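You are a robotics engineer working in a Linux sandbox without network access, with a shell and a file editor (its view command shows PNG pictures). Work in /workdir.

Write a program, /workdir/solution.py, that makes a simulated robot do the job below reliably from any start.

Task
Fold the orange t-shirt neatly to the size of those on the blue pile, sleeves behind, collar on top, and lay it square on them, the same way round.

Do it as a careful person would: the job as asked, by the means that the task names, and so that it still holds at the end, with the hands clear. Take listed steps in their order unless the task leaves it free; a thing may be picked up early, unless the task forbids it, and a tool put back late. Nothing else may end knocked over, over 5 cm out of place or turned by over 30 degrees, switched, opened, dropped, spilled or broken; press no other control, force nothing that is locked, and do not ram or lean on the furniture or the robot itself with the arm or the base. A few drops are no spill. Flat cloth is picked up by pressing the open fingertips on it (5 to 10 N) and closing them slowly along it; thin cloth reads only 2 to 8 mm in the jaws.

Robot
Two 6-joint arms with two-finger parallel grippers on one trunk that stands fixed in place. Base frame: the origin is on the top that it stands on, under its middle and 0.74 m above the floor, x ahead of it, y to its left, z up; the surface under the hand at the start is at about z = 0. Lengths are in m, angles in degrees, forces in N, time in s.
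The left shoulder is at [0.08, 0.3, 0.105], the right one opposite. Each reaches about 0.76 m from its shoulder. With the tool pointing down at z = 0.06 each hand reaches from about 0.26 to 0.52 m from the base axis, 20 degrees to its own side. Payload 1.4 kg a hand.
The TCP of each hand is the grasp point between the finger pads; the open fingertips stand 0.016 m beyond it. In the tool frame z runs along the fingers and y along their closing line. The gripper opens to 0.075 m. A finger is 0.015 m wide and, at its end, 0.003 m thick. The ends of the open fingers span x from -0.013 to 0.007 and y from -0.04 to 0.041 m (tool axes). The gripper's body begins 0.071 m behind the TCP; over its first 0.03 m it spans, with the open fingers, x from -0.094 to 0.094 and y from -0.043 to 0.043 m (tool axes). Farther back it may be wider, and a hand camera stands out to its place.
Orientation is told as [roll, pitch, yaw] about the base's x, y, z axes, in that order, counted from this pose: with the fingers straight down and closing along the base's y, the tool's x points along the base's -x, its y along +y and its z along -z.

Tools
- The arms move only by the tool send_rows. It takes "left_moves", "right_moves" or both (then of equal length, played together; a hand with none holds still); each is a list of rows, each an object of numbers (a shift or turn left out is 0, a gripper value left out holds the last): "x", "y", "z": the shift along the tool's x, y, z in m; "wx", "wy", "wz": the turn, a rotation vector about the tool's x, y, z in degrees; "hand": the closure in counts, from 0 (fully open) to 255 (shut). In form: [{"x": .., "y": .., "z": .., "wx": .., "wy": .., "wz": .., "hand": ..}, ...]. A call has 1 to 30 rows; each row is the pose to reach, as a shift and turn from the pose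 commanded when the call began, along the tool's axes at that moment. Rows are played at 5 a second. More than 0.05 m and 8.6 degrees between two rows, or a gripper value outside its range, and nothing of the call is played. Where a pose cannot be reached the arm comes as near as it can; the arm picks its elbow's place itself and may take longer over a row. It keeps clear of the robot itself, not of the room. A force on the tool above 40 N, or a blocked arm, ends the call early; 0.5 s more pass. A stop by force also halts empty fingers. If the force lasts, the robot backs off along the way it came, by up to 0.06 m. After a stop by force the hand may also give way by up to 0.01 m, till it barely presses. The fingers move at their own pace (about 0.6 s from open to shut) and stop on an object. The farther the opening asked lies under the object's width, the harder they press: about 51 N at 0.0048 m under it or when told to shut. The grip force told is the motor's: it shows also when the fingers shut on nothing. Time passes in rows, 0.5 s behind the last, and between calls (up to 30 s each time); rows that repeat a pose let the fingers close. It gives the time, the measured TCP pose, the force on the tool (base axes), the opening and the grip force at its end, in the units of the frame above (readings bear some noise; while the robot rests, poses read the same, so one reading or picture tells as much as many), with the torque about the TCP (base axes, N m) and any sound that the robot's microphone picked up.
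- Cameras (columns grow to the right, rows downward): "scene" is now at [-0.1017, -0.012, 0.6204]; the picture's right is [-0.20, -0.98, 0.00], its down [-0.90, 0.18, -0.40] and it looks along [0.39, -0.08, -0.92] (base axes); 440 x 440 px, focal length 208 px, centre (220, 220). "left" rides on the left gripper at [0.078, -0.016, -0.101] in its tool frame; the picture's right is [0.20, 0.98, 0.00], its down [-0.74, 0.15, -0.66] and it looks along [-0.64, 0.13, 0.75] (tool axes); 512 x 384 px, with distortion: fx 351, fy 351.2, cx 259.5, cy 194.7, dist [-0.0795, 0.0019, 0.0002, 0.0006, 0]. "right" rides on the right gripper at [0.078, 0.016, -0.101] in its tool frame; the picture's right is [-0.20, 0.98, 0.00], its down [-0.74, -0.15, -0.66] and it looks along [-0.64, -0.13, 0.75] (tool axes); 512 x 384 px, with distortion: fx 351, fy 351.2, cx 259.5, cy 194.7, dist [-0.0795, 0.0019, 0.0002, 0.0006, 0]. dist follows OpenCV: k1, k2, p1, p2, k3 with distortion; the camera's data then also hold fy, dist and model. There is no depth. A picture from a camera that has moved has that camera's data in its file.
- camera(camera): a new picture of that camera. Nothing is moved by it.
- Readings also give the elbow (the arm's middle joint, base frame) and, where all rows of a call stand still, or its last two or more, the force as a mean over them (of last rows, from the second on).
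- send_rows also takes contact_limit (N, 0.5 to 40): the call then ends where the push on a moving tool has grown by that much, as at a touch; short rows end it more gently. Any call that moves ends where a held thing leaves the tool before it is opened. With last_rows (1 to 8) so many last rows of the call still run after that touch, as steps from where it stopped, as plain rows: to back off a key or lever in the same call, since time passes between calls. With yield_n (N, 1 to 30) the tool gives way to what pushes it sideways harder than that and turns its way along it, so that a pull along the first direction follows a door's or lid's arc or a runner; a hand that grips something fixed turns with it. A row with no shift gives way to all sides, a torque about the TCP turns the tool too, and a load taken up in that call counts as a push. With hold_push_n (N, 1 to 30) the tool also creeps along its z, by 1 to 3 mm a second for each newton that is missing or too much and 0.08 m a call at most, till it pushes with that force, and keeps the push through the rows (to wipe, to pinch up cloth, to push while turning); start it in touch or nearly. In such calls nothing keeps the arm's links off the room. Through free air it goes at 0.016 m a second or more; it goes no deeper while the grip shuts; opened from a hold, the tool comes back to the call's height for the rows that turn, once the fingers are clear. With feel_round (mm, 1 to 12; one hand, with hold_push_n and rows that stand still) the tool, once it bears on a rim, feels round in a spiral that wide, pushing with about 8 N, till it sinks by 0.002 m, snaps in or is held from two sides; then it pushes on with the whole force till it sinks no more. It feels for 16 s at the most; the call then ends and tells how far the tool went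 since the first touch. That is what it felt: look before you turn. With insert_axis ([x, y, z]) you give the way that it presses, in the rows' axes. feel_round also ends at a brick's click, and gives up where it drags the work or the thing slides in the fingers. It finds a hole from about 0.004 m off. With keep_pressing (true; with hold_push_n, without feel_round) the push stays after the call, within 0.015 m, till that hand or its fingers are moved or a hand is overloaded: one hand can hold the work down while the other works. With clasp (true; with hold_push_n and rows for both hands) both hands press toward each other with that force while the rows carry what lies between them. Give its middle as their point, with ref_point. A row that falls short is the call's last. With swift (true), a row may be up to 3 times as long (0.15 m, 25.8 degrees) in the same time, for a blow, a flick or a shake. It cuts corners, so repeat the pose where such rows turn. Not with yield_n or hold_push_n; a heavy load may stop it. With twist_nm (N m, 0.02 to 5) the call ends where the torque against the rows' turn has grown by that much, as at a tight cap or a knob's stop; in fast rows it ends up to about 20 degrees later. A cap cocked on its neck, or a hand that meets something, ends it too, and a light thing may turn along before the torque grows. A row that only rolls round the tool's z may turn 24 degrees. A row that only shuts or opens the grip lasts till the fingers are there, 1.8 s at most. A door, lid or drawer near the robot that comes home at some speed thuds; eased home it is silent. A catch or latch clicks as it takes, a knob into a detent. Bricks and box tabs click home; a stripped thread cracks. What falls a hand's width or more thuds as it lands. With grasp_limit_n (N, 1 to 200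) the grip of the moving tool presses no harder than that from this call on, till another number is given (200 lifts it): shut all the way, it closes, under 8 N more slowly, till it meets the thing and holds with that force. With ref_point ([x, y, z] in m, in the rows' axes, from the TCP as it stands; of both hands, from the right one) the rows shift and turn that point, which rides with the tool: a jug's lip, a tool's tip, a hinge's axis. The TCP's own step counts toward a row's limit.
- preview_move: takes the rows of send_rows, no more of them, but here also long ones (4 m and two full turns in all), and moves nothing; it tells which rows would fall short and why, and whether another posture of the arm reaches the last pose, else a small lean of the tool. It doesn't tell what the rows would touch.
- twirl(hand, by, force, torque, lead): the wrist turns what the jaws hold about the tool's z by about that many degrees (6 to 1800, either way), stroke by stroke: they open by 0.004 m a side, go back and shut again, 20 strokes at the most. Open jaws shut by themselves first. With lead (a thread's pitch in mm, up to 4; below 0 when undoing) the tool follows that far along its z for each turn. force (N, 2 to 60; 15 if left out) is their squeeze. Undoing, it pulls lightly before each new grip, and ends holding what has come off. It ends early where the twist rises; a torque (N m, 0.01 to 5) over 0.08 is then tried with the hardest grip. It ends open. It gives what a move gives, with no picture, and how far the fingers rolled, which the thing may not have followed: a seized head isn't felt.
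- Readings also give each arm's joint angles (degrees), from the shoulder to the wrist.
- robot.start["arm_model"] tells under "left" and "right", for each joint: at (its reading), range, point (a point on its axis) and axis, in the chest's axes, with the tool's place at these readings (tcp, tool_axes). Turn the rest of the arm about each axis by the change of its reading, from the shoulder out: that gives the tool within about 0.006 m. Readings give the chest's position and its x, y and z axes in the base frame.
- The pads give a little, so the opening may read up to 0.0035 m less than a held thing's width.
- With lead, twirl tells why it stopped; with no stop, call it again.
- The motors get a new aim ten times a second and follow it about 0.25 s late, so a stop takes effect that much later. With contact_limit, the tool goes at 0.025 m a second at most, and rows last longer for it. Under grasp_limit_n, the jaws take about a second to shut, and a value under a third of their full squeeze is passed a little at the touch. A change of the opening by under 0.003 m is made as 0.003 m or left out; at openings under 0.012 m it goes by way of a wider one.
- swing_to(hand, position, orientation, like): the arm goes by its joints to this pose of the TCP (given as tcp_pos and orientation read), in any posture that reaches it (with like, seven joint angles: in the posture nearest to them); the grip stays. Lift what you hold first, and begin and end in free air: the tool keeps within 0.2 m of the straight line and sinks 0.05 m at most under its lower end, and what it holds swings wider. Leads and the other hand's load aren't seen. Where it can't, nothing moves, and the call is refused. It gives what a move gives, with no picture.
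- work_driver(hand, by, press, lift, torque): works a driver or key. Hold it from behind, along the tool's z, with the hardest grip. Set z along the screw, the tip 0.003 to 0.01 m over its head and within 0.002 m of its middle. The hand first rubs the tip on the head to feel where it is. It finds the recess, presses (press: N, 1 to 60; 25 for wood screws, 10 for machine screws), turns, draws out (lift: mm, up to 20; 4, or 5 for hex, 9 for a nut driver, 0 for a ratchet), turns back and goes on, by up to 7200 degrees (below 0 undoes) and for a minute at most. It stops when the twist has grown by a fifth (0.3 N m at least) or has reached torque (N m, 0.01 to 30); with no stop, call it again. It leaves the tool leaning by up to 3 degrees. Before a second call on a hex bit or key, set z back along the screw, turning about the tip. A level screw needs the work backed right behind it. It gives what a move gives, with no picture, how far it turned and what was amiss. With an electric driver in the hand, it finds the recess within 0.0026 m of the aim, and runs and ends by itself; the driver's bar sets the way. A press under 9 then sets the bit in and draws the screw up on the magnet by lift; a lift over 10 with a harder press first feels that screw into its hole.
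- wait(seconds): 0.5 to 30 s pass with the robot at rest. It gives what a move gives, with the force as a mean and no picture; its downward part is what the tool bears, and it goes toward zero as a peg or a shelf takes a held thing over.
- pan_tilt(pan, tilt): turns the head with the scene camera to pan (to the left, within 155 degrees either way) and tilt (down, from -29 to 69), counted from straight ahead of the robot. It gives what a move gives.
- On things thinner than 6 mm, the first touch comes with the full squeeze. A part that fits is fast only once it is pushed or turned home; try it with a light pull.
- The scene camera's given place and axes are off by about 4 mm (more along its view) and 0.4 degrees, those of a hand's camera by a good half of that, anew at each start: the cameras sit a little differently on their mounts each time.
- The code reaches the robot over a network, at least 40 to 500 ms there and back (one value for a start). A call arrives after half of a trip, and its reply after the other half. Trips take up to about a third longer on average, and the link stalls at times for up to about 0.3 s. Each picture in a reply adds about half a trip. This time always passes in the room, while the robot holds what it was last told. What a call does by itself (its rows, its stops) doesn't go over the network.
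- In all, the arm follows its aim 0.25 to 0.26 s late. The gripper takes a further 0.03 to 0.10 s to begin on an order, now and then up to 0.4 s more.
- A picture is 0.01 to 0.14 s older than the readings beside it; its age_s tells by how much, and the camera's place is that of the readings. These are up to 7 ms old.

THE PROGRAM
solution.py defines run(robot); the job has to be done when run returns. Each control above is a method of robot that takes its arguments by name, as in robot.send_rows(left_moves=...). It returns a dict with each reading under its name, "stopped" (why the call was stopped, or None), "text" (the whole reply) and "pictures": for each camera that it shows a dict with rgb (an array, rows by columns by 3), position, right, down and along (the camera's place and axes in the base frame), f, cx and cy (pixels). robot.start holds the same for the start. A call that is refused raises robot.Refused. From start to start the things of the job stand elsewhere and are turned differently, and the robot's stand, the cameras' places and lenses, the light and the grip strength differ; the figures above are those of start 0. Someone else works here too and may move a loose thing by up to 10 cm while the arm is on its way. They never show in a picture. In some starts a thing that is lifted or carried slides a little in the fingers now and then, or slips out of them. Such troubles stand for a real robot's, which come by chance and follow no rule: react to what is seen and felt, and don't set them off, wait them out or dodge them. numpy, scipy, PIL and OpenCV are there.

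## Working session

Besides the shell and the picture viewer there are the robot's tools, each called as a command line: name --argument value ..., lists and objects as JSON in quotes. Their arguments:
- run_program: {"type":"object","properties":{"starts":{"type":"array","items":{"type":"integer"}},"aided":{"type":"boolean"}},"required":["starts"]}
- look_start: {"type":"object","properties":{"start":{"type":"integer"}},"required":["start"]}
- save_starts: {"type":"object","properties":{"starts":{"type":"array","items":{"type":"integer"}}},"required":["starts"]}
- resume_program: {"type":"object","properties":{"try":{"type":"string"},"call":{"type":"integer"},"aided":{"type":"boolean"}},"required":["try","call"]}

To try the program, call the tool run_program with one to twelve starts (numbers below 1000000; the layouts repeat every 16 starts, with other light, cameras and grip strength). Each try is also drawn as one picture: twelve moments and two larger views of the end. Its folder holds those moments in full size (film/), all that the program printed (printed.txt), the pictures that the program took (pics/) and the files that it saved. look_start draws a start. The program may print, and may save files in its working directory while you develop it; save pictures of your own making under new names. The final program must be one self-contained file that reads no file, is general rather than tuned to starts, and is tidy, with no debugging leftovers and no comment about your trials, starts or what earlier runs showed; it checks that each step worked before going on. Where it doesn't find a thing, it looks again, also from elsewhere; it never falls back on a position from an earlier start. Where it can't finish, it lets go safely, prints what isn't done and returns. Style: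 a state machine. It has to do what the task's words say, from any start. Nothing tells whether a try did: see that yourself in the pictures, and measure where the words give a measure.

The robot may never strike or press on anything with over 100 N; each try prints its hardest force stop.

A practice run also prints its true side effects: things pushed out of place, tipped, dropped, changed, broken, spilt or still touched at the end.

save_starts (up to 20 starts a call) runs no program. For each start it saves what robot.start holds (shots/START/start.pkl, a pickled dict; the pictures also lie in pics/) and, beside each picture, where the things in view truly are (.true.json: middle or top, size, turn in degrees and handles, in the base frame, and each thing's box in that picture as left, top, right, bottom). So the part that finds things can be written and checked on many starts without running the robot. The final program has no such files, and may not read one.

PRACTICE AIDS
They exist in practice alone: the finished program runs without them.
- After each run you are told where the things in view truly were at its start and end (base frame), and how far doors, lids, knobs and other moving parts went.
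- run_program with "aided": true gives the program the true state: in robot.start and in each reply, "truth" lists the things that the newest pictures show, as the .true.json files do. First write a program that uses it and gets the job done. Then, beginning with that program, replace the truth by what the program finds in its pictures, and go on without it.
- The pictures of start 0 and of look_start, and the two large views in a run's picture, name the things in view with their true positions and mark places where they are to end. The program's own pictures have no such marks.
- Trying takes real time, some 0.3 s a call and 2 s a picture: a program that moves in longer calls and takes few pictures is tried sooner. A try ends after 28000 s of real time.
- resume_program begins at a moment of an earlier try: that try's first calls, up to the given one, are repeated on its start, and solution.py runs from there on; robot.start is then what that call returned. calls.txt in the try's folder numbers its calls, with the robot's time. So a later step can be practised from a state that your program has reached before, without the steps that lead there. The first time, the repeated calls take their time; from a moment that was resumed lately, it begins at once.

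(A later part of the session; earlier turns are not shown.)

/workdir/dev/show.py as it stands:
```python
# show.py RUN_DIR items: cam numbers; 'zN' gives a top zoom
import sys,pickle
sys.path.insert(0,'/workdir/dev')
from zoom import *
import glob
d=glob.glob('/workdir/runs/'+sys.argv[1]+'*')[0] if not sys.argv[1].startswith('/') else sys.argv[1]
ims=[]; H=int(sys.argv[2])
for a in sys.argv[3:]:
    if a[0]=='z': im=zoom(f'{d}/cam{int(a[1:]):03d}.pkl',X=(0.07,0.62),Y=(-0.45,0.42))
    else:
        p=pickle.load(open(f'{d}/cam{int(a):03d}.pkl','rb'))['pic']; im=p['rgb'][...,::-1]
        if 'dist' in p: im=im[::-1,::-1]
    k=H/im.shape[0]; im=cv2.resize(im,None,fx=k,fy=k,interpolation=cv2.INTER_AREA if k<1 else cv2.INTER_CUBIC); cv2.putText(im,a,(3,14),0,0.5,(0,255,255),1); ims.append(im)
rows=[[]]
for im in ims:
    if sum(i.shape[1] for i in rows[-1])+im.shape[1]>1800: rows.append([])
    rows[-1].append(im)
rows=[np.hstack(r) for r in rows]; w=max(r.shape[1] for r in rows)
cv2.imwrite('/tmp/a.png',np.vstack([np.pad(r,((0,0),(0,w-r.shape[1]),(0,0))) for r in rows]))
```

```bash
cd /workdir; ls; ls dev src; cat src/a_arm.py
```

```text
dev
pics
runs
shots
solution.py
src
start0
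dev:
__pycache__
a_arm_old.txt
calib.py
common.py
common_old.txt
crop.py
dbg.py
exp1.py
exp2.py
exp3.py
exp4.py
exp5.py
exp6.py
exp7.py
exp8.py
exp9.py
fake.py
fitcol.py
kin.py
last.sh
lib0.py
mk.sh
mont.py
reachmap.py
sheet.py
show.py
t_kin.py
top.py
zoom.py

src:
a_arm.py
b_see.py
import cv2
import numpy as np
from scipy import ndimage, optimize
from scipy.spatial.transform import Rotation

# ---------------------------------------------------------------- the arms

SIDES = ("left", "right")
ARM_BASE = {"left": np.array([0.06, 0.3]), "right": np.array([0.06, -0.3])}
SHOULDER = np.array([0.02, 0.105])          # out from the first axis, and up
UPPER_ARM, FOREARM, FOREARM_BEND = 0.264, 0.2522, np.radians(13.76)
WRIST_LINK = 0.074
TIP_BEYOND_TCP = 0.016
WRIST_TO_TIP = np.array([0.044, 0.0, 0.166 + TIP_BEYOND_TCP])   # tool axes
JOINT_LOW = np.radians([-140, -60, 20, -85, -80, -114])
JOINT_HIGH = np.radians([140, 115, 168, 85, 80, 114])
TOOL_DOWN = np.diag([-1.0, 1.0, -1.0])
TOOL_AHEAD = np.array([[0.0, 0, 1], [0, 1, 0], [-1, 0, 0]])
FULL_OPENING = 0.075
ELBOW_SIDEWAYS = 0.365                      # the elbows stay over the robot's own top
HAND_BALLS = np.array([[0, 0, -0.03], [-0.045, 0, -0.1], [0.08, 0, -0.124], -WRIST_TO_TIP])
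HAND_RADII = np.array([0.025, 0.075, 0.02, 0.055])
ARM_RADII = np.array([0.035, 0.062, 0.03, 0.062, 0.05, 0.05, 0.05, 0.05])   # hand, then forearm
HULL_BALLS = np.array([[0, 0, -0.1], [0.08, 0, -0.124], -WRIST_TO_TIP])     # housing, camera, wrist
HULL_RADII = np.array([0.05, 0.028, 0.048])
ARM_ROOM = 0.018                            # kept free between the arms
FOREARM_SPOTS = np.array([0.2, 0.4, 0.6, 0.8])
HEAD_POST = np.array([[-0.028, 0, 0], [-0.228, 0, 0.5]])
ROW_TURN = np.radians(8.1)
STATION_GAP = 0.05                          # the wrist is checked this often along a path
WRIST_OFFSETS = np.radians(np.stack(np.meshgrid(
    np.arange(-50, 121, 10), np.arange(-45, 46, 15), np.arange(-45, 46, 15)), -1).reshape(-1, 3))


class Trouble(Exception):
    """A step that cannot be carried out as planned."""


def unit(v):
    v = np.asarray(v, float)
    return v / (np.linalg.norm(v, axis=-1, keepdims=True) + 1e-12)


def heading(v):
    return np.arctan2(v[1], v[0])


def direction(angle):
    return np.array([np.cos(angle), np.sin(angle)])


def left_of(v):
    return np.array([-v[1], v[0]])


def at(xy, z):
    return np.array([xy[0], xy[1], z])


def turned(axis, angle):
    return Rotation.from_rotvec(unit(axis) * np.asarray(angle, float)[..., None]).as_matrix()


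def resampled(values, given, wanted):
    return np.stack([np.interp(wanted, given, column) for column in values.T], -1)


def tool_frame(yaw, tilt):
    """Tool axes with the fingers leaning by tilt toward yaw and closing level, across yaw."""
    angles = np.stack(np.broadcast_arrays(-np.asarray(tilt, float), yaw), -1)
    return Rotation.from_euler("yz", angles).as_matrix() @ TOOL_DOWN


def solve_arm(side, tip, frame):
    """Closed-form inverse kinematics for any number of poses: joints, reachable, elbow, wrist."""
    wrist = tip - frame @ WRIST_TO_TIP
    out = wrist[..., :2] - ARM_BASE[side]
    swing = np.arctan2(out[..., 1], out[..., 0])
    ahead = np.stack([np.cos(swing), np.sin(swing), 0 * swing], -1)
    across = np.stack([-np.sin(swing), np.cos(swing), 0 * swing], -1)
    fingers = frame[..., 2]
    splay = np.arcsin(np.clip((fingers * across).sum(-1), -1, 1))
    pitch = np.arctan2(fingers[..., 2], (fingers * ahead).sum(-1))
    r = np.linalg.norm(out, axis=-1) - WRIST_LINK * np.cos(pitch) - SHOULDER[0]
    z = wrist[..., 2] - WRIST_LINK * np.sin(pitch) - SHOULDER[1]
    cos_bend = (r * r + z * z - UPPER_ARM ** 2 - FOREARM ** 2) / (2 * UPPER_ARM * FOREARM)
    bend = np.arccos(np.clip(cos_bend, -1, 1))
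    upper = np.arctan2(z, r) + np.arctan2(FOREARM * np.sin(bend), UPPER_ARM + FOREARM * np.cos(bend))
    fore = upper - bend - FOREARM_BEND
    below = ahead * np.sin(pitch)[..., None] - np.cos(pitch)[..., None] * [0, 0, 1]
    roll = np.arctan2(-(frame[..., 1] * below).sum(-1), (frame[..., 0] * below).sum(-1))
    joints = np.stack([swing, np.pi / 2 - upper, bend + FOREARM_BEND, fore - pitch, splay, roll], -1)
    elbow = at(ARM_BASE[side], SHOULDER[1]) + ahead * (SHOULDER[0] + UPPER_ARM * np.cos(upper))[..., None]
    elbow[..., 2] += UPPER_ARM * np.sin(upper)
    reachable = ((joints > JOINT_LOW) & (joints < JOINT_HIGH)).all(-1) & (np.abs(cos_bend) < 0.96)
    reachable &= np.abs(elbow[..., 1]) < ELBOW_SIDEWAYS
    return joints, reachable, elbow, wrist


def distance_to_segment(points, a, b):
    along, offset = (b - a)[..., None, :], points - a[..., None, :]
    t = np.clip((offset * along).sum(-1) / (along * along).sum(-1), 0, 1)
    return np.linalg.norm(offset - t[..., None] * along, axis=-1)


def balls_on_hand(tip, frame, centres):
    return tip[..., None, :] + np.swapaxes(frame @ centres.T, -1, -2)


def arm_balls(side, tip, frame):
    _, _, elbow, wrist = solve_arm(side, tip, frame)
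    forearm = wrist[..., None, :] + FOREARM_SPOTS[:, None] * (elbow + [0, 0, 0.05] - wrist)[..., None, :]
    return np.concatenate([balls_on_hand(tip, frame, HAND_BALLS), forearm], -2)


def room_between(balls, others):
    """The gap between two arms, each given by its balls."""
    gaps = np.linalg.norm(balls[..., :, None, :] - others[..., None, :, :], axis=-1)
    return (gaps - ARM_RADII[:, None] - ARM_RADII).min((-1, -2))


def room_to_body(side, tip, frame, elbow):
    """How far the hand stays from its own arm and from the head's post."""
    balls, foot = balls_on_hand(tip, frame, HAND_BALLS), at(ARM_BASE[side], 0.0)
    shoulder = at(ARM_BASE[side], SHOULDER[1])
    gaps = np.minimum.reduce([distance_to_segment(balls, foot, shoulder) - 0.058,
                              distance_to_segment(balls, shoulder, elbow) - 0.045,
                              distance_to_segment(balls, *HEAD_POST) - 0.094])
    return (gaps - HAND_RADII).min(-1)


class Oblong:
    """A rectangle on the table; axis points along its length."""

    def __init__(self, centre, axis, length, width):
        self.centre, self.axis, self.length, self.width = np.asarray(centre, float), unit(axis), length, width

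    def point(self, along, across):
        return self.centre + along * self.axis + across * left_of(self.axis)

    def distance(self, xy):
        """Distance from its border, negative inside."""
        beyond = np.abs((xy - self.centre) @ np.c_[self.axis, left_of(self.axis)]) - [self.length / 2, self.width / 2]
        return np.linalg.norm(np.maximum(beyond, 0), axis=-1) + np.minimum(beyond.max(-1), 0)


class Table:
    """What stands round the hands: the top with its far edge, the room at the sides, and the pile."""

    def __init__(self):
        self.far, self.room = 0.5, {side: 0.42 for side in SIDES}
        self.pile, self.pile_top = None, 0.042

    def usable(self, side, tip, frame):
        _, reachable, elbow, _ = solve_arm(side, tip, frame)
        hull = balls_on_hand(tip, frame, HULL_BALLS)
        gaps = [hull[..., 2], self.room["left"] - hull[..., 1], self.room["right"] + hull[..., 1]]
        if self.pile is not None:
            gaps.append(np.hypot(np.maximum(self.pile.distance(hull[..., :2]), 0),
                                 np.maximum(hull[..., 2] - self.pile_top, 0)))
        clear = (np.min(gaps, 0) - HULL_RADII).min(-1) > 0.006
        return reachable & clear & (room_to_body(side, tip, frame, elbow) > 0.02)


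def wrist_angles(side, tip, frame):
    """Pitch in the arm's plane, splay out of it and roll, the last two kept within their ranges."""
    joints = solve_arm(side, tip, frame)[0]
    pitch = np.pi / 2 - joints[1] - joints[2] - joints[3]
    return np.r_[pitch, np.clip(joints[4:], JOINT_LOW[4:] + 1e-3, JOINT_HIGH[4:] - 1e-3)]


def wrist_frame(side, tip, angles):
    local = Rotation.from_euler("YZX", angles.reshape(-1, 3) * [-1, 1, 1]).as_matrix() @ TOOL_AHEAD
    local = local.reshape(*angles.shape, 3)
    out = tip[..., :2] - ARM_BASE[side]
    aside = np.clip((local @ WRIST_TO_TIP)[..., 1] / np.linalg.norm(out, axis=-1), -1, 1)
    swing = np.arctan2(out[..., 1], out[..., 0]) - np.arcsin(aside)
    return Rotation.from_euler("z", swing.reshape(-1, 1)).as_matrix().reshape(local.shape) @ local


def eased_wrist(table, side, tips, wanted, others):
    """Wrist angles along a path that keep it in reach and clear, as near to the wanted ones as may be."""
    angles = wanted[1:, None] + WRIST_OFFSETS
    spots = np.broadcast_to(tips[1:, None], angles.shape)
    frames = wrist_frame(side, spots, angles)
    usable = table.usable(side, spots, frames)
    offsets, totals, trail = np.zeros((1, 3)), np.zeros(1), []
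    for k, good in enumerate(usable):
        if not good.any():
            raise Trouble(f"the {side} hand cannot reach {tips[k + 1].round(3)}")
        options = WRIST_OFFSETS[good]
        cost = (options ** 2).sum(-1) * (10 if tips[k + 1, 2] < 0.03 else 1)
        if others is not None:
            room = room_between(arm_balls(side, spots[k, good], frames[k, good]), others[k + 1])
            cost = cost + 400 * np.maximum(0, ARM_ROOM + 0.012 - room)
        best = cost.argsort()[:150]
        steps = totals[:, None] + 4 * ((offsets[:, None] - options[best]) ** 2).sum(-1)
        offsets, totals = options[best], steps.min(0) + cost[best]
        trail.append((offsets, steps.argmin(0)))
    eased, choice = wanted.copy(), totals.argmin()
    for k in range(len(trail), 0, -1):
        eased[k] += trail[k - 1][0][choice]
        choice = trail[k - 1][1][choice]
    return eased


def other(side):
    return SIDES[1 - SIDES.index(side)]


class Hands:
    """Moves the fingertips along paths in the base frame and keeps track of the commanded poses."""

    def __init__(self, robot, table):
        self.robot, self.table = robot, table
        self.reading = robot.start
        self.aim = {side: self.measured(side) for side in SIDES}
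        self.opening = {side: FULL_OPENING for side in SIDES}

    def measured(self, side):
        frame = Rotation.from_euler("xyz", self.reading[side + "_orientation"], degrees=True).as_matrix() @ TOOL_DOWN
        return np.array(self.reading[side + "_tcp_pos"]) + TIP_BEYOND_TCP * frame[:, 2], frame

    def tip(self, side):
        return self.aim[side][0].copy()

    def width(self, side):
        return self.reading[side + "_gripper_width"]

    def swing(self, side, tip, frame):
        angles = Rotation.from_matrix(frame @ TOOL_DOWN).as_euler("xyz", degrees=True)
        tcp = tip - TIP_BEYOND_TCP * frame[:, 2]
        self.reading = self.robot.swing_to(hand=side, position=tcp.tolist(), orientation=angles.tolist())
        self.aim[side] = (tip, frame)

    def plan(self, paths, step=0.045, swift=False):
        """Rows for paths: per hand, equally many waypoints (tip, frame or None, opening or None)."""
        states = {side: self._states(side, path) for side, path in paths.items()}
        lengths = np.max([np.linalg.norm(np.diff(state[:, :3], axis=0), axis=1) for state in states.values()], 0)
        corners = np.r_[0, np.cumsum(np.ceil(lengths / STATION_GAP + 1e-6))].astype(int)
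        states = {side: resampled(state, corners, np.arange(corners[-1] + 1)) for side, state in states.items()}
        self._ease(states)
        fine = np.linspace(0, corners[-1], 8 * corners[-1] + 1)
        sizes = np.max([self._row_sizes(side, resampled(state, np.arange(len(state)), fine), step, swift)
                        for side, state in states.items()], 0)
        progress = np.r_[0, np.cumsum(sizes + 1e-6)]
        marks = [np.linspace(a, b, int(b - a + 0.999) + 1 + (b - a < 1e-3))[1:]
                 for a, b in zip(progress[8 * corners[:-1]], progress[8 * corners[1:]])]
        times = np.interp(np.concatenate(marks), progress, fine)
        states = {side: resampled(state, np.arange(len(state)), times) for side, state in states.items()}
        if self._room(states).min() < min(ARM_ROOM, self._room({}).min() - 0.002):
            raise Trouble("the arms would come too near each other")
        return {side: list(zip(*self._poses(side, state), state[:, 6])) for side, state in states.items()}

    def _states(self, side, path):
        """Tip, wrist angles and opening: as they are now, then at each waypoint."""
        (tip, frame), opening = self.aim[side], self.opening[side]
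        states = [np.r_[tip, wrist_angles(side, tip, frame), opening]]
        for tip, new_frame, new_opening in path:
            frame = frame if new_frame is None else new_frame
            opening = opening if new_opening is None else new_opening
            states.append(np.r_[tip, wrist_angles(side, np.asarray(tip, float), frame), opening])
        return np.array(states)

    @staticmethod
    def _poses(side, state):
        return state[:, :3], wrist_frame(side, state[:, :3], state[:, 3:6])

    def _balls(self, side, states):
        return arm_balls(side, *(self._poses(side, states[side]) if side in states else self.aim[side]))

    def _room(self, states):
        return room_between(*(self._balls(side, states) for side in SIDES))

    def _ease(self, states):
        """Turns the wrists away from what was asked where the reach or the other arm needs it."""
        wanted = {side: state[:, 3:6].copy() for side, state in states.items()}
        for side, state in states.items():
            if not self.table.usable(side, *self._poses(side, state[1:])).all():
                state[:, 3:6] = eased_wrist(self.table, side, state[:, :3], wanted[side], None)
        for side in 2 * list(states):
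            if self._room(states)[1:].min() > ARM_ROOM + 0.004:
                return
            others = np.broadcast_to(self._balls(other(side), states), (len(states[side]), len(ARM_RADII), 3))
            states[side][:, 3:6] = eased_wrist(self.table, side, states[side][:, :3], wanted[side], others)

    def _row_sizes(self, side, state, step, swift):
        tips, frames = self._poses(side, state)
        shifts = np.linalg.norm(np.diff(tips - TIP_BEYOND_TCP * frames[:, :, 2], axis=0), axis=1)
        turns = Rotation.from_matrix(np.swapaxes(frames[:-1], 1, 2) @ frames[1:]).magnitude()
        return np.maximum(shifts / step, turns / (3 * ROW_TURN if swift else ROW_TURN))

    def follow(self, paths, step=0.045, swift=False):
        self.play(self.plan(paths, step, swift), swift)

    def play(self, rows, swift=False):
        for first in range(0, len(next(iter(rows.values()))), 30):
            call = {"swift": True} if swift else {}
            for side, part in rows.items():
                part = part[first:first + 30]
                call[side + "_moves"] = [self._row(side, *pose) for pose in part]
                self.aim[side], self.opening[side] = part[-1][:2], part[-1][2]
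            self.reading = self.robot.send_rows(**call)
            if self.reading["stopped"] or "out of reach" in self.reading["text"]:
                for side in rows:
                    self.aim[side] = self.measured(side)
                raise Trouble(f"a move ended early: {self.reading['stopped'] or 'out of reach'}")

    def _row(self, side, tip, frame, opening):
        tip0, frame0 = self.aim[side]
        shift = frame0.T @ (tip - tip0 - TIP_BEYOND_TCP * (frame - frame0)[:, 2])
        turn = Rotation.from_matrix(frame0.T @ frame).as_rotvec(degrees=True)
        values = [*shift, *turn, np.clip(255 * (1 - opening / FULL_OPENING), 0, 255)]
        return dict(zip(("x", "y", "z", "wx", "wy", "wz", "hand"), map(float, values)))
```

```bash
cd /workdir; cat src/b_see.py; cat dev/dbg.py; cat dev/common.py; cat dev/exp9.py; cat dev/mk.sh dev/last.sh
```

```text
# ---------------------------------------------------------------- seeing

CELL = 0.002                                # the top view's grid
MAP_X, MAP_Y = 0.8, 0.6                     # its far and left borders
MAP_SHAPE = (420, 600)


def to_cell(xy):
    """Column and row of the top view."""
    xy = np.asarray(xy, float)
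    return np.stack([MAP_Y - xy[..., 1], MAP_X - xy[..., 0]], -1) / CELL


def from_cell(cell):
    cell = np.asarray(cell, float)
    return np.stack([MAP_X - cell[..., 1] * CELL, MAP_Y - cell[..., 0] * CELL], -1)


MAP_XY = from_cell(np.stack(np.meshgrid(np.arange(MAP_SHAPE[1]), np.arange(MAP_SHAPE[0])), -1))


def project(picture, points):
    ray = points - picture["position"]
    depth = np.maximum(ray @ picture["along"], 1e-3)
    x, y = ray @ picture["right"] / depth, ray @ picture["down"] / depth
    if "dist" in picture:
        r2 = np.minimum(x * x + y * y, 2.0)
        bulge = 1 + picture["dist"][0] * r2 + picture["dist"][1] * r2 * r2
        x, y = x * bulge, y * bulge
    return np.stack([picture["cx"] + picture["f"] * x, picture["cy"] + picture.get("fy", picture["f"]) * y], -1)


def top_view(picture, height):
    """The picture as a map of the level plane at that height."""
    pixels = project(picture, np.dstack([MAP_XY, np.full(MAP_SHAPE, height)])) - 0.5
    return cv2.remap(np.ascontiguousarray(picture["rgb"]), pixels.astype(np.float32), None, cv2.INTER_CUBIC)


def disc(radius):
    return cv2.getStructuringElement(cv2.MORPH_ELLIPSE, (2 * radius + 1, 2 * radius + 1))


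def largest_patch(mask):
    count, labels, stats, _ = cv2.connectedComponentsWithStats(mask.astype(np.uint8))
    if count < 2:
        return np.zeros(mask.shape, bool)
    return labels == 1 + stats[1:, cv2.CC_STAT_AREA].argmax()


def orange_patch(view):
    r, g, b = np.moveaxis(view.astype(np.float32), -1, 0)
    orange = (r - b > 0.42 * r) & (r - g > 0.27 * r) & (r > 35)
    return ndimage.binary_fill_holes(largest_patch(cv2.morphologyEx(orange.astype(np.uint8), cv2.MORPH_CLOSE, disc(2))))


def blue_patch(view):
    r, g, b = np.moveaxis(view.astype(np.float32), -1, 0)
    blue = (b - r > 0.4 * b) & (b > 50)
    return ndimage.binary_fill_holes(largest_patch(cv2.morphologyEx(blue.astype(np.uint8), cv2.MORPH_OPEN, disc(2))))


def far_edge(view):
    """How far ahead the table ends."""
    bright = view.max(-1)[:, np.abs(MAP_XY[0, :, 1]) < 0.2].astype(np.float32)
    profile = np.percentile(bright, 70, axis=1)
    x = MAP_XY[:, 0, 0]
    dark = (profile < 0.55 * np.median(profile[(x > 0.15) & (x < 0.45)])) & (x > 0.4)
    return min(0.7, x[dark].min()) if dark.any() else 0.7


def sample(grid, xy):
    cell = np.round(to_cell(xy)).astype(int)
    return grid[cell[..., 1].clip(0, MAP_SHAPE[0] - 1), cell[..., 0].clip(0, MAP_SHAPE[1] - 1)]


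def signed_distance(mask):
    """Distance to the mask's border in m, positive inside."""
    inside = cv2.distanceTransform(mask.astype(np.uint8), cv2.DIST_L2, 5)
    outside = cv2.distanceTransform((~mask).astype(np.uint8), cv2.DIST_L2, 5)
    return (inside - outside + np.where(mask, -0.5, 0.5)) * CELL
import os,time,pickle,warnings,traceback,json
warnings.simplefilter('ignore')
START=int(''.join(ch for ch in os.getcwd().split('start')[-1].split('_')[0] if ch.isdigit()) or 0) if 'start' in os.getcwd() else -1
class Spy:
    def __init__(s,r): s.r=r; s.start=r.start; s.n=0; s.log=open('log.txt','w'); s.truth=r.start.get('truth'); s.t0=time.time(); s.clock=0
    def note(s,*a): print('#%d t%.0f'%(s.n,s.clock),*a,file=s.log,flush=True)
    def __getattr__(s,name):
        def f(**k):
            s.n+=1
            try: r=getattr(s.r,name)(**k)
            except Exception as e:
                print(s.n,name,'REFUSED',e,file=s.log,flush=True); raise
            s.clock=r.get('clock',s.clock)
            if r.get('truth') is not None: s.truth=r['truth']
            msg=''
            if 'left_tcp_pos' in r:
                for h in ('left','right'):
                    if h+'_moves' in k or k.get('hand')==h: msg+=' %s %s F%s w%.4f g%.0f'%(h[0].upper(),r[h+'_tcp_pos'],r[h+'_ft_force'],r[h+'_gripper_width'],r[h+'_grip_force'])
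                if name=='send_rows': msg+=' n=%d'%len(k.get('left_moves') or k.get('right_moves'))
            if r.get('stopped'): msg+=' STOP '+str(r['stopped'])
            if name=='send_rows':
                extra=[l for l in r['text'].split('\n') if not l.startswith(('left_','right_','chest','clock','head pan','left joints allow','right joints allow'))]
                if extra: msg+=' | '+' | '.join(extra)
            if name=='camera':
                pickle.dump({'pic':r['pictures'][k['camera']],'truth':r.get('truth')},open('cam%03d.pkl'%s.n,'wb'))
                msg+=' '+k['camera']
                for t in r.get('truth') or []:
                    if 'orange' in t['name']: msg+=' oc %s neck %s open %s top %s'%(t.get('own_corners'),t.get('neck'),t.get('lies_open'),t.get('top_z'))
            print('  %d %s t%.1f w%.0f%s'%(s.n,name,s.clock,time.time()-s.t0,msg),file=s.log,flush=True)
            return r
        return f
    def tee(s):
        t=[x for x in s.truth or [] if 'orange' in x['name']]
        return t[0] if t else None
def save_top(spy,view,tag,pts=(),lines=(),truth=True):
    im=np.ascontiguousarray(view[...,::-1]).copy()
    t=spy.tee() if truth else None
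    if t and 'own_corners' in t:
        for p,c,l in zip(t['own_corners']+[t['neck']],[(0,255,0)]*2+[(255,255,0)]*2+[(255,0,255)],'01234'):
            cv2.circle(im,tuple(int(v) for v in to_cell(np.array(p[:2]))),3,c,-1)
    for p in pts: cv2.drawMarker(im,tuple(int(v) for v in to_cell(np.array(p[:2]))),(0,0,255),cv2.MARKER_CROSS,9,1)
    for l in lines: cv2.polylines(im,[to_cell(np.array(l)[:,:2]).round().astype(np.int32)],False,(255,255,255),1)
    cv2.imwrite('t%03d_%s.jpg'%(spy.n,tag),im[50:410,50:550],[cv2.IMWRITE_JPEG_QUALITY,92])
A=np.array
PARK={s:(at([0.30,ARM_BASE[s][1]*1.1],0.22),tool_frame(0.,np.radians(25))) for s in SIDES}
def park(H):
    H.follow({s:[(*PARK[s],None)] for s in SIDES},step=0.1,swift=True)
def look(H,h=0.008):
    pic=H.robot.camera(camera='scene')['pictures']['scene']; return top_view(pic,h)
def descr(F): return 'yaw%.0f tilt%.0f lean%.0f'%(np.degrees(heading(F[:2,1])-np.pi/2),np.degrees(np.arcsin(-F[2,0])),np.degrees(np.arcsin(F[2,1])))
def resync(robot,here=False,pile=(0.587,0.073,165)):
    robot=Spy(robot)
    robot.start=robot.wait(seconds=0.5)
    T=Table(); T.pile=Oblong(pile[:2],direction(np.radians(pile[2]+90)),0.229,0.189)
    H=Hands(robot,T)
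    for s in SIDES:
        if here: H.swing(s,*H.measured(s)); H.opening[s]=0. if robot.start[s+'_grip_force']>3 else H.width(s)
        else: H.swing(s,*PARK[s])
    return robot,H
def peek(H,side,target,dist=0.2,elev=35):
    "move that hand so that its camera looks at the target, take a picture"
    cam=A([0.078,0.016*(1 if side=='right' else -1),-0.101]); along=A([-0.64,0.13*(-1 if side=='right' else 1),0.75])
    az=heading(target[:2]-ARM_BASE[side]); best=None
    for yaw in az+np.radians([0,-15,15,-30,30,-45,45]):
        F=tool_frame(yaw,np.radians(50-elev)); al=F@along
        tip=target-al*dist-F@cam+F[:,2]*0.016
        tip=tip+[0,0,max(0,0.08-tip[2])]
        if H.table.usable(side,tip,F): break
    H.follow({side:[(tip,F,0.075)]},step=0.08,swift=True)
    H.robot.camera(camera=side)
def let_go(H,sides,gap=0.02):
    P={s:H.aim[s] for s in sides}
    H.follow({s:[(Q+[0,0,0.002],G,gap),(Q-G[:,2]*0.01+[0,0,0.002],G,gap),(Q-G[:,2]*0.035,G,gap),(Q-G[:,2]*0.05+[0,0,0.03],G,gap)] for s,(Q,G) in P.items()})
def rail(H,Y,frames,pts,**k):
    "both hands along the same x,z track; pts: (x,z,pitch)"
    H.follow({s:[(A([x,Y[s],z])+frames[s][1],turned([0,-1,0],np.radians(p))@frames[s][0],None) for x,z,p in pts] for s in SIDES},**k)
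def grasp_options(H,side,xy,close,slack=20,lean=0.,z=0.0):
    "close: unit vector (inward for an edge); lean>0 puts the outer finger lower"
    dev,flip,tilt=(g.ravel() for g in np.meshgrid(np.radians(np.arange(-slack,slack+1,10)),(-1,1),np.radians(np.arange(-40,51,5)),indexing='ij'))
    F=turned(-at(left_of(close),0),lean)@tool_frame(heading(close)+dev+flip*np.pi/2,tilt)
    ok=H.table.usable(side,at(xy,z),F)&H.table.usable(side,at(xy,z+0.04),F)
    j=solve_arm(side,at(xy,z),F)[0]
    cost=2*tilt**2+np.abs(tilt)*0.3+np.abs(dev)+0.03*j[:,5]**4
    return F[ok],cost[ok]
def choose2(H,T,slack=20,lean=0.,z=0.):
    "T: side->(xy,close); a hand not in T stays"
    O={s:grasp_options(H,s,*T[s],slack,lean,z) if s in T else (H.aim[s][1][None],np.zeros(1)) for s in SIDES}
    if not len(O['left'][1])*len(O['right'][1]): raise Trouble('no grasp')
    B={s:arm_balls(s,np.tile(at(T[s][0],z+0.02) if s in T else H.tip(s),(len(O[s][0]),1)),O[s][0]) for s in SIDES}
    room=room_between(B['left'][:,None],B['right'][None])
    c=O['left'][1][:,None]+O['right'][1]+60*np.maximum(0,0.035-room); i,j=np.unravel_index(c.argmin(),c.shape)
    R={'left':O['left'][0][i],'right':O['right'][0][j]}; H.robot.note('choose',{s:descr(R[s]) for s in T},'room %.3f'%room[i,j])
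    return {s:R[s] for s in T}
def pinch4(H,G,op=0.04,z=-0.008,cams=False):
    "G: side->(held point, inward dir or None, frame); with inward the inner finger stays where it lands"
    def P(s,o): p,n,F=G[s]; return p if n is None else p-n*o/2
    def Z(s,o): return abs(G[s][2][2,1])*o/2
    H.follow({s:[(at(P(s,op),z+0.08),G[s][2],op)] for s in G},step=0.1,swift=True)
    H.follow({s:[(at(P(s,op),zz+Z(s,op)),G[s][2],None) for zz in (z+0.04,z+0.012,z,z)] for s in G})
    H.robot.note('touch',{s:(H.measured(s)[0].round(4).tolist(),H.reading[s+'_ft_force'][2]) for s in G})
    if cams:
        for s in G: H.robot.camera(camera=s)
    os_=[o for o in np.arange(op-0.009,0.004,-0.009)]+[0.]
    H.follow({s:[(at(P(s,o),z+Z(s,o)+0.002*(1-o/op)),None,o) for o in os_]+[(at(P(s,0.),z+dz),None,0.) for dz in (0.0035,0.005,0.01,0.02)] for s in G})
    if cams:
        for s in G: H.robot.camera(camera=s)
    H.robot.note('held',{s:H.width(s) for s in G})
def rot2(a): return A([[np.cos(a),-np.sin(a)],[np.sin(a),np.cos(a)]])
def slide_plan(H,C,centre,goal,turn,n=7):
    "C: side->contact; returns side->(tips,frames)"
    ts=np.linspace(0,1,n); O={}
    for s,c in C.items():
        tips=A([at(centre+(goal-centre)*t+rot2(turn*t)@(c-centre),0.) for t in ts])
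        yaw,t0,t1=(g.ravel() for g in np.meshgrid(np.radians(np.arange(-180,180,15)),np.radians(np.arange(-30,41,10)),np.radians(np.arange(-30,41,10)),indexing='ij'))
        F=tool_frame((yaw[:,None]+turn*ts).ravel(),(t0[:,None]+(t1-t0)[:,None]*ts).ravel()).reshape(-1,n,3,3)
        T=np.broadcast_to(tips,F.shape[:2]+(3,))
        ok=H.table.usable(s,T,F).all(1)&H.table.usable(s,T[:,[0,-1]]+[0,0,0.07],F[:,[0,-1]]).all(1)
        cost=np.abs(t0)+np.abs(t1); i=np.flatnonzero(ok); i=i[cost[i].argsort()[:60]]
        if not len(i): raise Trouble('no slide '+s)
        O[s]=(T[i],F[i],cost[i])
    if len(C)==1: s=list(C)[0]; return {s:(O[s][0][0],O[s][1][0])}
    room=room_between(arm_balls('left',*O['left'][:2])[:,None],arm_balls('right',*O['right'][:2])[None]).min(-1)
    c=O['left'][2][:,None]+O['right'][2]+60*np.maximum(0,0.035-room); i,j=np.unravel_index(c.argmin(),c.shape)
    H.robot.note('slide room',room[i,j],[descr(f) for f in O['left'][1][i][[0,-1]]],[descr(f) for f in O['right'][1][j][[0,-1]]])
    return {'left':(O['left'][0][i],O['left'][1][i]),'right':(O['right'][0][j],O['right'][1][j])}
def slide(H,C,centre,goal,turn,z=-0.002,op=0.075):
    P=slide_plan(H,C,centre,goal,turn)
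    H.follow({s:[(T[0]+[0,0,0.07],F[0],op)] for s,(T,F) in P.items()},step=0.1,swift=True)
    H.follow({s:[(T[0]+[0,0,zz],F[0],op) for zz in (0.025,z,z)] for s,(T,F) in P.items()})
    H.robot.note('press',{s:(H.measured(s)[0].round(4).tolist(),H.reading[s+'_ft_force'][2]) for s in P})
    H.follow({s:[(t+[0,0,z],f,op) for t,f in zip(T[1:],F[1:])]+[(T[-1]+[0,0,zz],F[-1],op) for zz in (z,0.02,0.07)] for s,(T,F) in P.items()},step=0.03)
def rect_of(view,towards):
    m=orange_patch(view); P=MAP_XY[m].astype(np.float32); (cx,cy),(w,h),ang=cv2.minAreaRect(P)
    a=max([direction(np.radians(ang)+k*np.pi/2) for k in range(4)],key=lambda d:d@towards); l=left_of(a)
    return A([cx,cy]),a,np.ptp(P@a),np.ptp(P@l)
def run(robot):
    robot,H=resync(robot)
    try:
        c=A([0.267,0.005]); a=A([0,1.])
        slide(H,{'left':c+a*0.115,'right':c-a*0.115},c,A([0.30,-0.15]),np.radians(-22))
        park(H); v=look(H)
        c,a,L,W=rect_of(v,A([0,1.])) if 'fk' not in os.getcwd() else (A([0.3,-0.145]),direction(1.22),0.425,0.19)
        l=left_of(a); robot.note(c,a,L,W)
        top=c+a*L/2; sg={'left':1,'right':-1}
        P={s:top-a*0.058+l*sg[s]*0.075 for s in SIDES}
        F=choose2(H,{s:(P[s]+a*0.012,-a) for s in SIDES},slack=20,lean=np.radians(5))
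        pinch4(H,{s:(P[s],-a,F[s]) for s in SIDES},op=0.05,cams=True)
        def go(pts,**k): H.follow({s:[(at(P[s]+a*d+l*sg[s]*0.003,z),turned(-at(l,0),np.radians(p))@F[s],None) for d,z,p in pts] for s in SIDES},**k)
        go([(0.01,0.06,0),(0.06,0.16,0),(0.0,0.17,0)],step=0.035)
        robot.camera(camera='scene')
        hem=A(robot.tee()['own_corners'])[:2,:2].mean(0) if 'fk' not in os.getcwd() else c-a*0.08
        d=(hem-P['left'])@a+0.025; robot.note('d',d)
        go([(d+0.13,0.15,0),(d+0.03,0.06,0),(d,0.025,0)],step=0.035)
        let_go(H,SIDES,0.025)
        park(H); look(H); peek(H,'left',A([0.3,-0.12,0.02]),dist=0.3,elev=35)
    except Exception as e:
        robot.note('EXC',traceback.format_exc()); print('EXC',e)
#!/bin/bash
cd /workdir; cat src/*.py dev/dbg.py "$@" > solution.py; python3 -c "import ast;ast.parse(open('solution.py').read())"; date
#!/bin/bash
# last.sh height items... : log digest and pictures of the newest run ('all' = every picture)
cd /workdir; d=$(ls -d runs/* | tail -1); echo $d $(tail -n 1 $d/calls.txt | cut -c1-30)
grep -E "^#|STOP|REFUSED|\| [a-z]|Trouble" $d/log.txt | sed 's/F\[[^]]*\]//g' | cut -c1-260
grep -E "g[1-9]" $d/log.txt | sed -E 's/^ *([0-9]+) .* t[0-9.]+ w[0-9]+/\1/; s/F?\[[^]]*\]//g; s/ +/ /g' | tr '\n' ';' | cut -c1-700; echo
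h=$1; shift; f=$(ls $d/cam*.pkl | sed 's/.*cam0*\([0-9]*\).pkl/\1/'); items=""
for n in $f; do if grep -q "^  $((n-1)) send_rows.*L \[0.29.*R \[0.29" $d/log.txt; then items="$items z$n"; else items="$items $n"; fi; done
python3 dev/show.py $(pwd)/$d $h ${@:-$items}
```

resume_program --try "026_start11" --call 102 --aided true

```text
start 11: the program ran to its end; ended at 172 s after 18 calls; force stops 0; side effects: trial tee is still touched; picture: runs/035_start11/film.png
truly, at the start (base frame, m): orange t-shirt middle [0.16, 0.06, 0.028], its own corners (two of the hem, then the upper outer ends) [[0.184, 0.121, 0.002], [0.094, 0.101, 0.002], [0.064, 0.074, 0.001], [0.246, 0.096, 0.001]], the middle of its top edge [0.13, -0.037, 0.002], 21% lying open; folded blue t-shirt middle [0.587, 0.073, 0.031], turned 165.0 degrees; folded blue t-shirt middle [0.587, 0.064, 0.01], turned 162.0 degrees
truly, at the end (base frame, m): orange t-shirt middle [0.295, -0.158, 0.018], its own corners (two of the hem, then the upper outer ends) [[0.3, -0.255, 0.012], [0.215, -0.211, 0.007], [0.322, -0.219, 0.021], [0.304, -0.211, 0.008]], the middle of its top edge [0.295, -0.169, 0.05], 25% lying open; folded blue t-shirt middle [0.587, 0.064, 0.01], turned 162.0 degrees; folded blue t-shirt middle [0.587, 0.073, 0.031], turned 165.0 degrees
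EXC a move ended early: out of reach
```

```bash
cd /workdir; dev/last.sh 300; cat runs/035_start11/log.txt | cut -c1-400
```

```text
runs/035_start11 120 171.5 s send_rows
#3 t151 slide room 0.039368382401966356 ['yaw60 tilt-0 lean0', 'yaw38 tilt-0 lean0'] ['yaw-225 tilt-0 lean0', 'yaw-247 tilt-0 lean0']
#5 t154 press {'left': ([0.268, 0.118, 0.0048], 5.9), 'right': ([0.2728, -0.1054, 0.0097], 8.4)}
#8 t159 [ 0.30956385 -0.14016089] [0.32207779 0.94671321] 0.42104338243085404 0.1924463179619666
#8 t159 choose {'left': 'yaw-179 tilt-38 lean5', 'right': 'yaw1 tilt13 lean-5'} room 0.026
#10 t163 touch {'left': ([0.2974, 0.0508, 0.0105], 15.3), 'right': ([0.4379, 0.0063, 0.0108], 5.0)}
#15 t166 held {'left': 0.0036, 'right': 0.0044}
#17 t169 d -0.23106480043790414
  18 send_rows t171.5 w96 L [0.2106, -0.1613, 0.0709]  w0.0036 g55 R [0.3584, -0.2222, 0.0579]  w0.0044 g15 n=10 | left hand out of reach, approached as far as the arm can: row 9 (row 9: the arm would meet the other arm; short by 0.019 m and 0.0 degrees)
#18 t172 EXC Traceback (most recent call last):
    raise Trouble(f"a move ended early: {self.reading['stopped'] or 'out of reach'}")
<run_path>.Trouble: a move ended early: out of reach
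13 L w0.0036 g55 R w0.0044 g14 n=10;16 L w0.0036 g55 R w0.0044 g15 n=10;18 L w0.0036 g55 R w0.0044 g15 n=10 | left hand out of reach, approached as far as the arm can: row 9 (row 9: the arm would meet the other arm; short by 0.019 m and 0.0 degrees);

  1 wait t149.6 w1
  2 swing_to t150.4 w1 L [0.2944, 0.3314, 0.2332] F[0.1, 1.4, -1.0] w0.0204 g0
  3 swing_to t151.2 w2 R [0.2924, -0.331, 0.234] F[-1.0, 0.1, -2.2] w0.0199 g0
#3 t151 slide room 0.039368382401966356 ['yaw60 tilt-0 lean0', 'yaw38 tilt-0 lean0'] ['yaw-225 tilt-0 lean0', 'yaw-247 tilt-0 lean0']
  4 send_rows t153.2 w3 L [0.2669, 0.1201, 0.0872] F[-3.4, 2.9, -1.2] w0.0748 g0 R [0.2671, -0.1084, 0.085] F[3.0, 3.3, 0.7] w0.0745 g0 n=6
  5 send_rows t154.4 w7 L [0.2679, 0.1182, 0.0208] F[0.1, -0.4, 5.9] w0.0748 g0 R [0.2724, -0.1057, 0.0257] F[-0.1, 1.2, 8.4] w0.0743 g0 n=3
#5 t154 press {'left': ([0.268, 0.118, 0.0048], 5.9), 'right': ([0.2728, -0.1054, 0.0097], 8.4)}
  6 send_rows t157.6 w31 L [0.3439, -0.0438, 0.087] F[-8.3, 8.7, -4.1] w0.0748 g0 R [0.2556, -0.2596, 0.0842] F[-0.6, 0.9, -4.1] w0.0745 g0 n=13
  7 send_rows t159.2 w35 L [0.299, 0.3301, 0.2297] F[-3.0, -1.8, -5.3] w0.0748 g0 R [0.2946, -0.3308, 0.2323] F[-5.0, 1.7, -7.1] w0.0745 g0 n=5
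  8 camera t159.2 w36 scene oc [[0.285, -0.355, 0.011], [0.196, -0.316, 0.007], [0.407, -0.043, 0.005], [0.335, -0.053, 0.032]] neck [0.366, 0.054, 0.002] open 0.53 top 0.032
#8 t159 [ 0.30956385 -0.14016089] [0.32207779 0.94671321] 0.42104338243085404 0.1924463179619666
#8 t159 choose {'left': 'yaw-179 tilt-38 lean5', 'right': 'yaw1 tilt13 lean-5'} room 0.026
  9 send_rows t161.6 w38 L [0.2866, 0.0537, 0.0856] F[-0.1, -0.1, 3.7] w0.0498 g0 R [0.4285, 0.0022, 0.0879] F[-5.2, -5.2, -0.7] w0.0496 g0 n=8
  10 send_rows t163.2 w42 L [0.2872, 0.0516, 0.0228] F[-3.8, 1.5, 15.3] w0.0498 g0 R [0.4339, 0.0071, 0.0263] F[5.9, 4.3, 5.0] w0.0496 g0 n=5
#10 t163 touch {'left': ([0.2974, 0.0508, 0.0105], 15.3), 'right': ([0.4379, 0.0063, 0.0108], 5.0)}
  11 camera t163.2 w43 left oc [[0.285, -0.355, 0.011], [0.196, -0.316, 0.007], [0.409, -0.041, 0.006], [0.338, -0.052, 0.032]] neck [0.366, 0.055, 0.002] open 0.54 top 0.032
  12 camera t163.2 w44 right oc [[0.285, -0.355, 0.011], [0.196, -0.316, 0.007], [0.409, -0.041, 0.006], [0.337, -0.052, 0.032]] neck [0.366, 0.055, 0.002] open 0.54 top 0.032
  13 send_rows t166.0 w61 L [0.2811, 0.0325, 0.0261] F[0.3, -0.4, -1.8] w0.0036 g55 R [0.4235, -0.0142, 0.0305] F[-4.5, -2.6, -1.0] w0.0044 g14 n=10
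  14 camera t166.0 w62 left oc [[0.283, -0.347, 0.011], [0.193, -0.306, 0.007], [0.398, -0.045, 0.02], [0.336, -0.057, 0.028]] neck [0.363, 0.032, 0.009] open 0.5 top 0.039
  15 camera t166.0 w64 right oc [[0.283, -0.347, 0.011], [0.193, -0.306, 0.007], [0.398, -0.045, 0.02], [0.336, -0.057, 0.028]] neck [0.363, 0.032, 0.009] open 0.5 top 0.039
#15 t166 held {'left': 0.0036, 'right': 0.0044}
  16 send_rows t169.0 w79 L [0.2728, 0.0337, 0.1765] F[0.9, 1.1, 0.5] w0.0036 g55 R [0.4222, -0.0228, 0.1828] F[2.2, 1.8, 1.9] w0.0044 g15 n=10
  17 camera t169.0 w81 scene oc [[0.303, -0.256, 0.011], [0.216, -0.209, 0.007], [0.391, -0.033, 0.13], [0.358, -0.049, 0.098]] neck [0.36, 0.022, 0.163] open 0.36 top 0.188
#17 t169 d -0.23106480043790414
  18 send_rows t171.5 w96 L [0.2106, -0.1613, 0.0709] F[0.9, 3.0, -0.7] w0.0036 g55 R [0.3584, -0.2222, 0.0579] F[4.9, 4.1, 1.3] w0.0044 g15 n=10 | left hand out of reach, approached as far as the arm can: row 9 (row 9: the arm would meet the other arm; short by 0.019 m and 0.0 degrees)
#18 t172 EXC Traceback (most recent call last):
  File "solution.py", line 547, in run
    go([(d+0.13,0.15,0),(d+0.03,0.06,0),(d,0.025,0)],step=0.035)
    ~~^^^^^^^^^^^^^^^^^^^^^^^^^^^^^^^^^^^^^^^^^^^^^^^^^^^^^^^^^^
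  File "solution.py", line 542, in go
    def go(pts,**k): H.follow({s:[(at(P[s]+a*d+l*sg[s]*0.003,z),turned(-at(l,0),np.radians(p))@F[s],None) for d,z,p in pts] for s in SIDES},**k)
                     ~~~~~~~~^^^^^^^^^^^^^^^^^^^^^^^^^^^^^^^^^^^^^^^^^^^^^^^^^^^^^^^^^^^^^^^^^^^^^^^^^^^^^^^^^^^^^^^^^^^^^^^^^^^^^^^^^^^^^^^^^^^
  File "solution.py", line 294, in follow
    self.play(self.plan(paths, step, swift), swift)
    ~~~~~~~~~^^^^^^^^^^^^^^^^^^^^^^^^^^^^^^^^^^^^^^
  File "solution.py", line 307, in play
    raise Trouble(f"a move ended early: {self.reading['stopped'] or 'out of reach'}")
<run_path>.Trouble: a move ended early: out of reach
```

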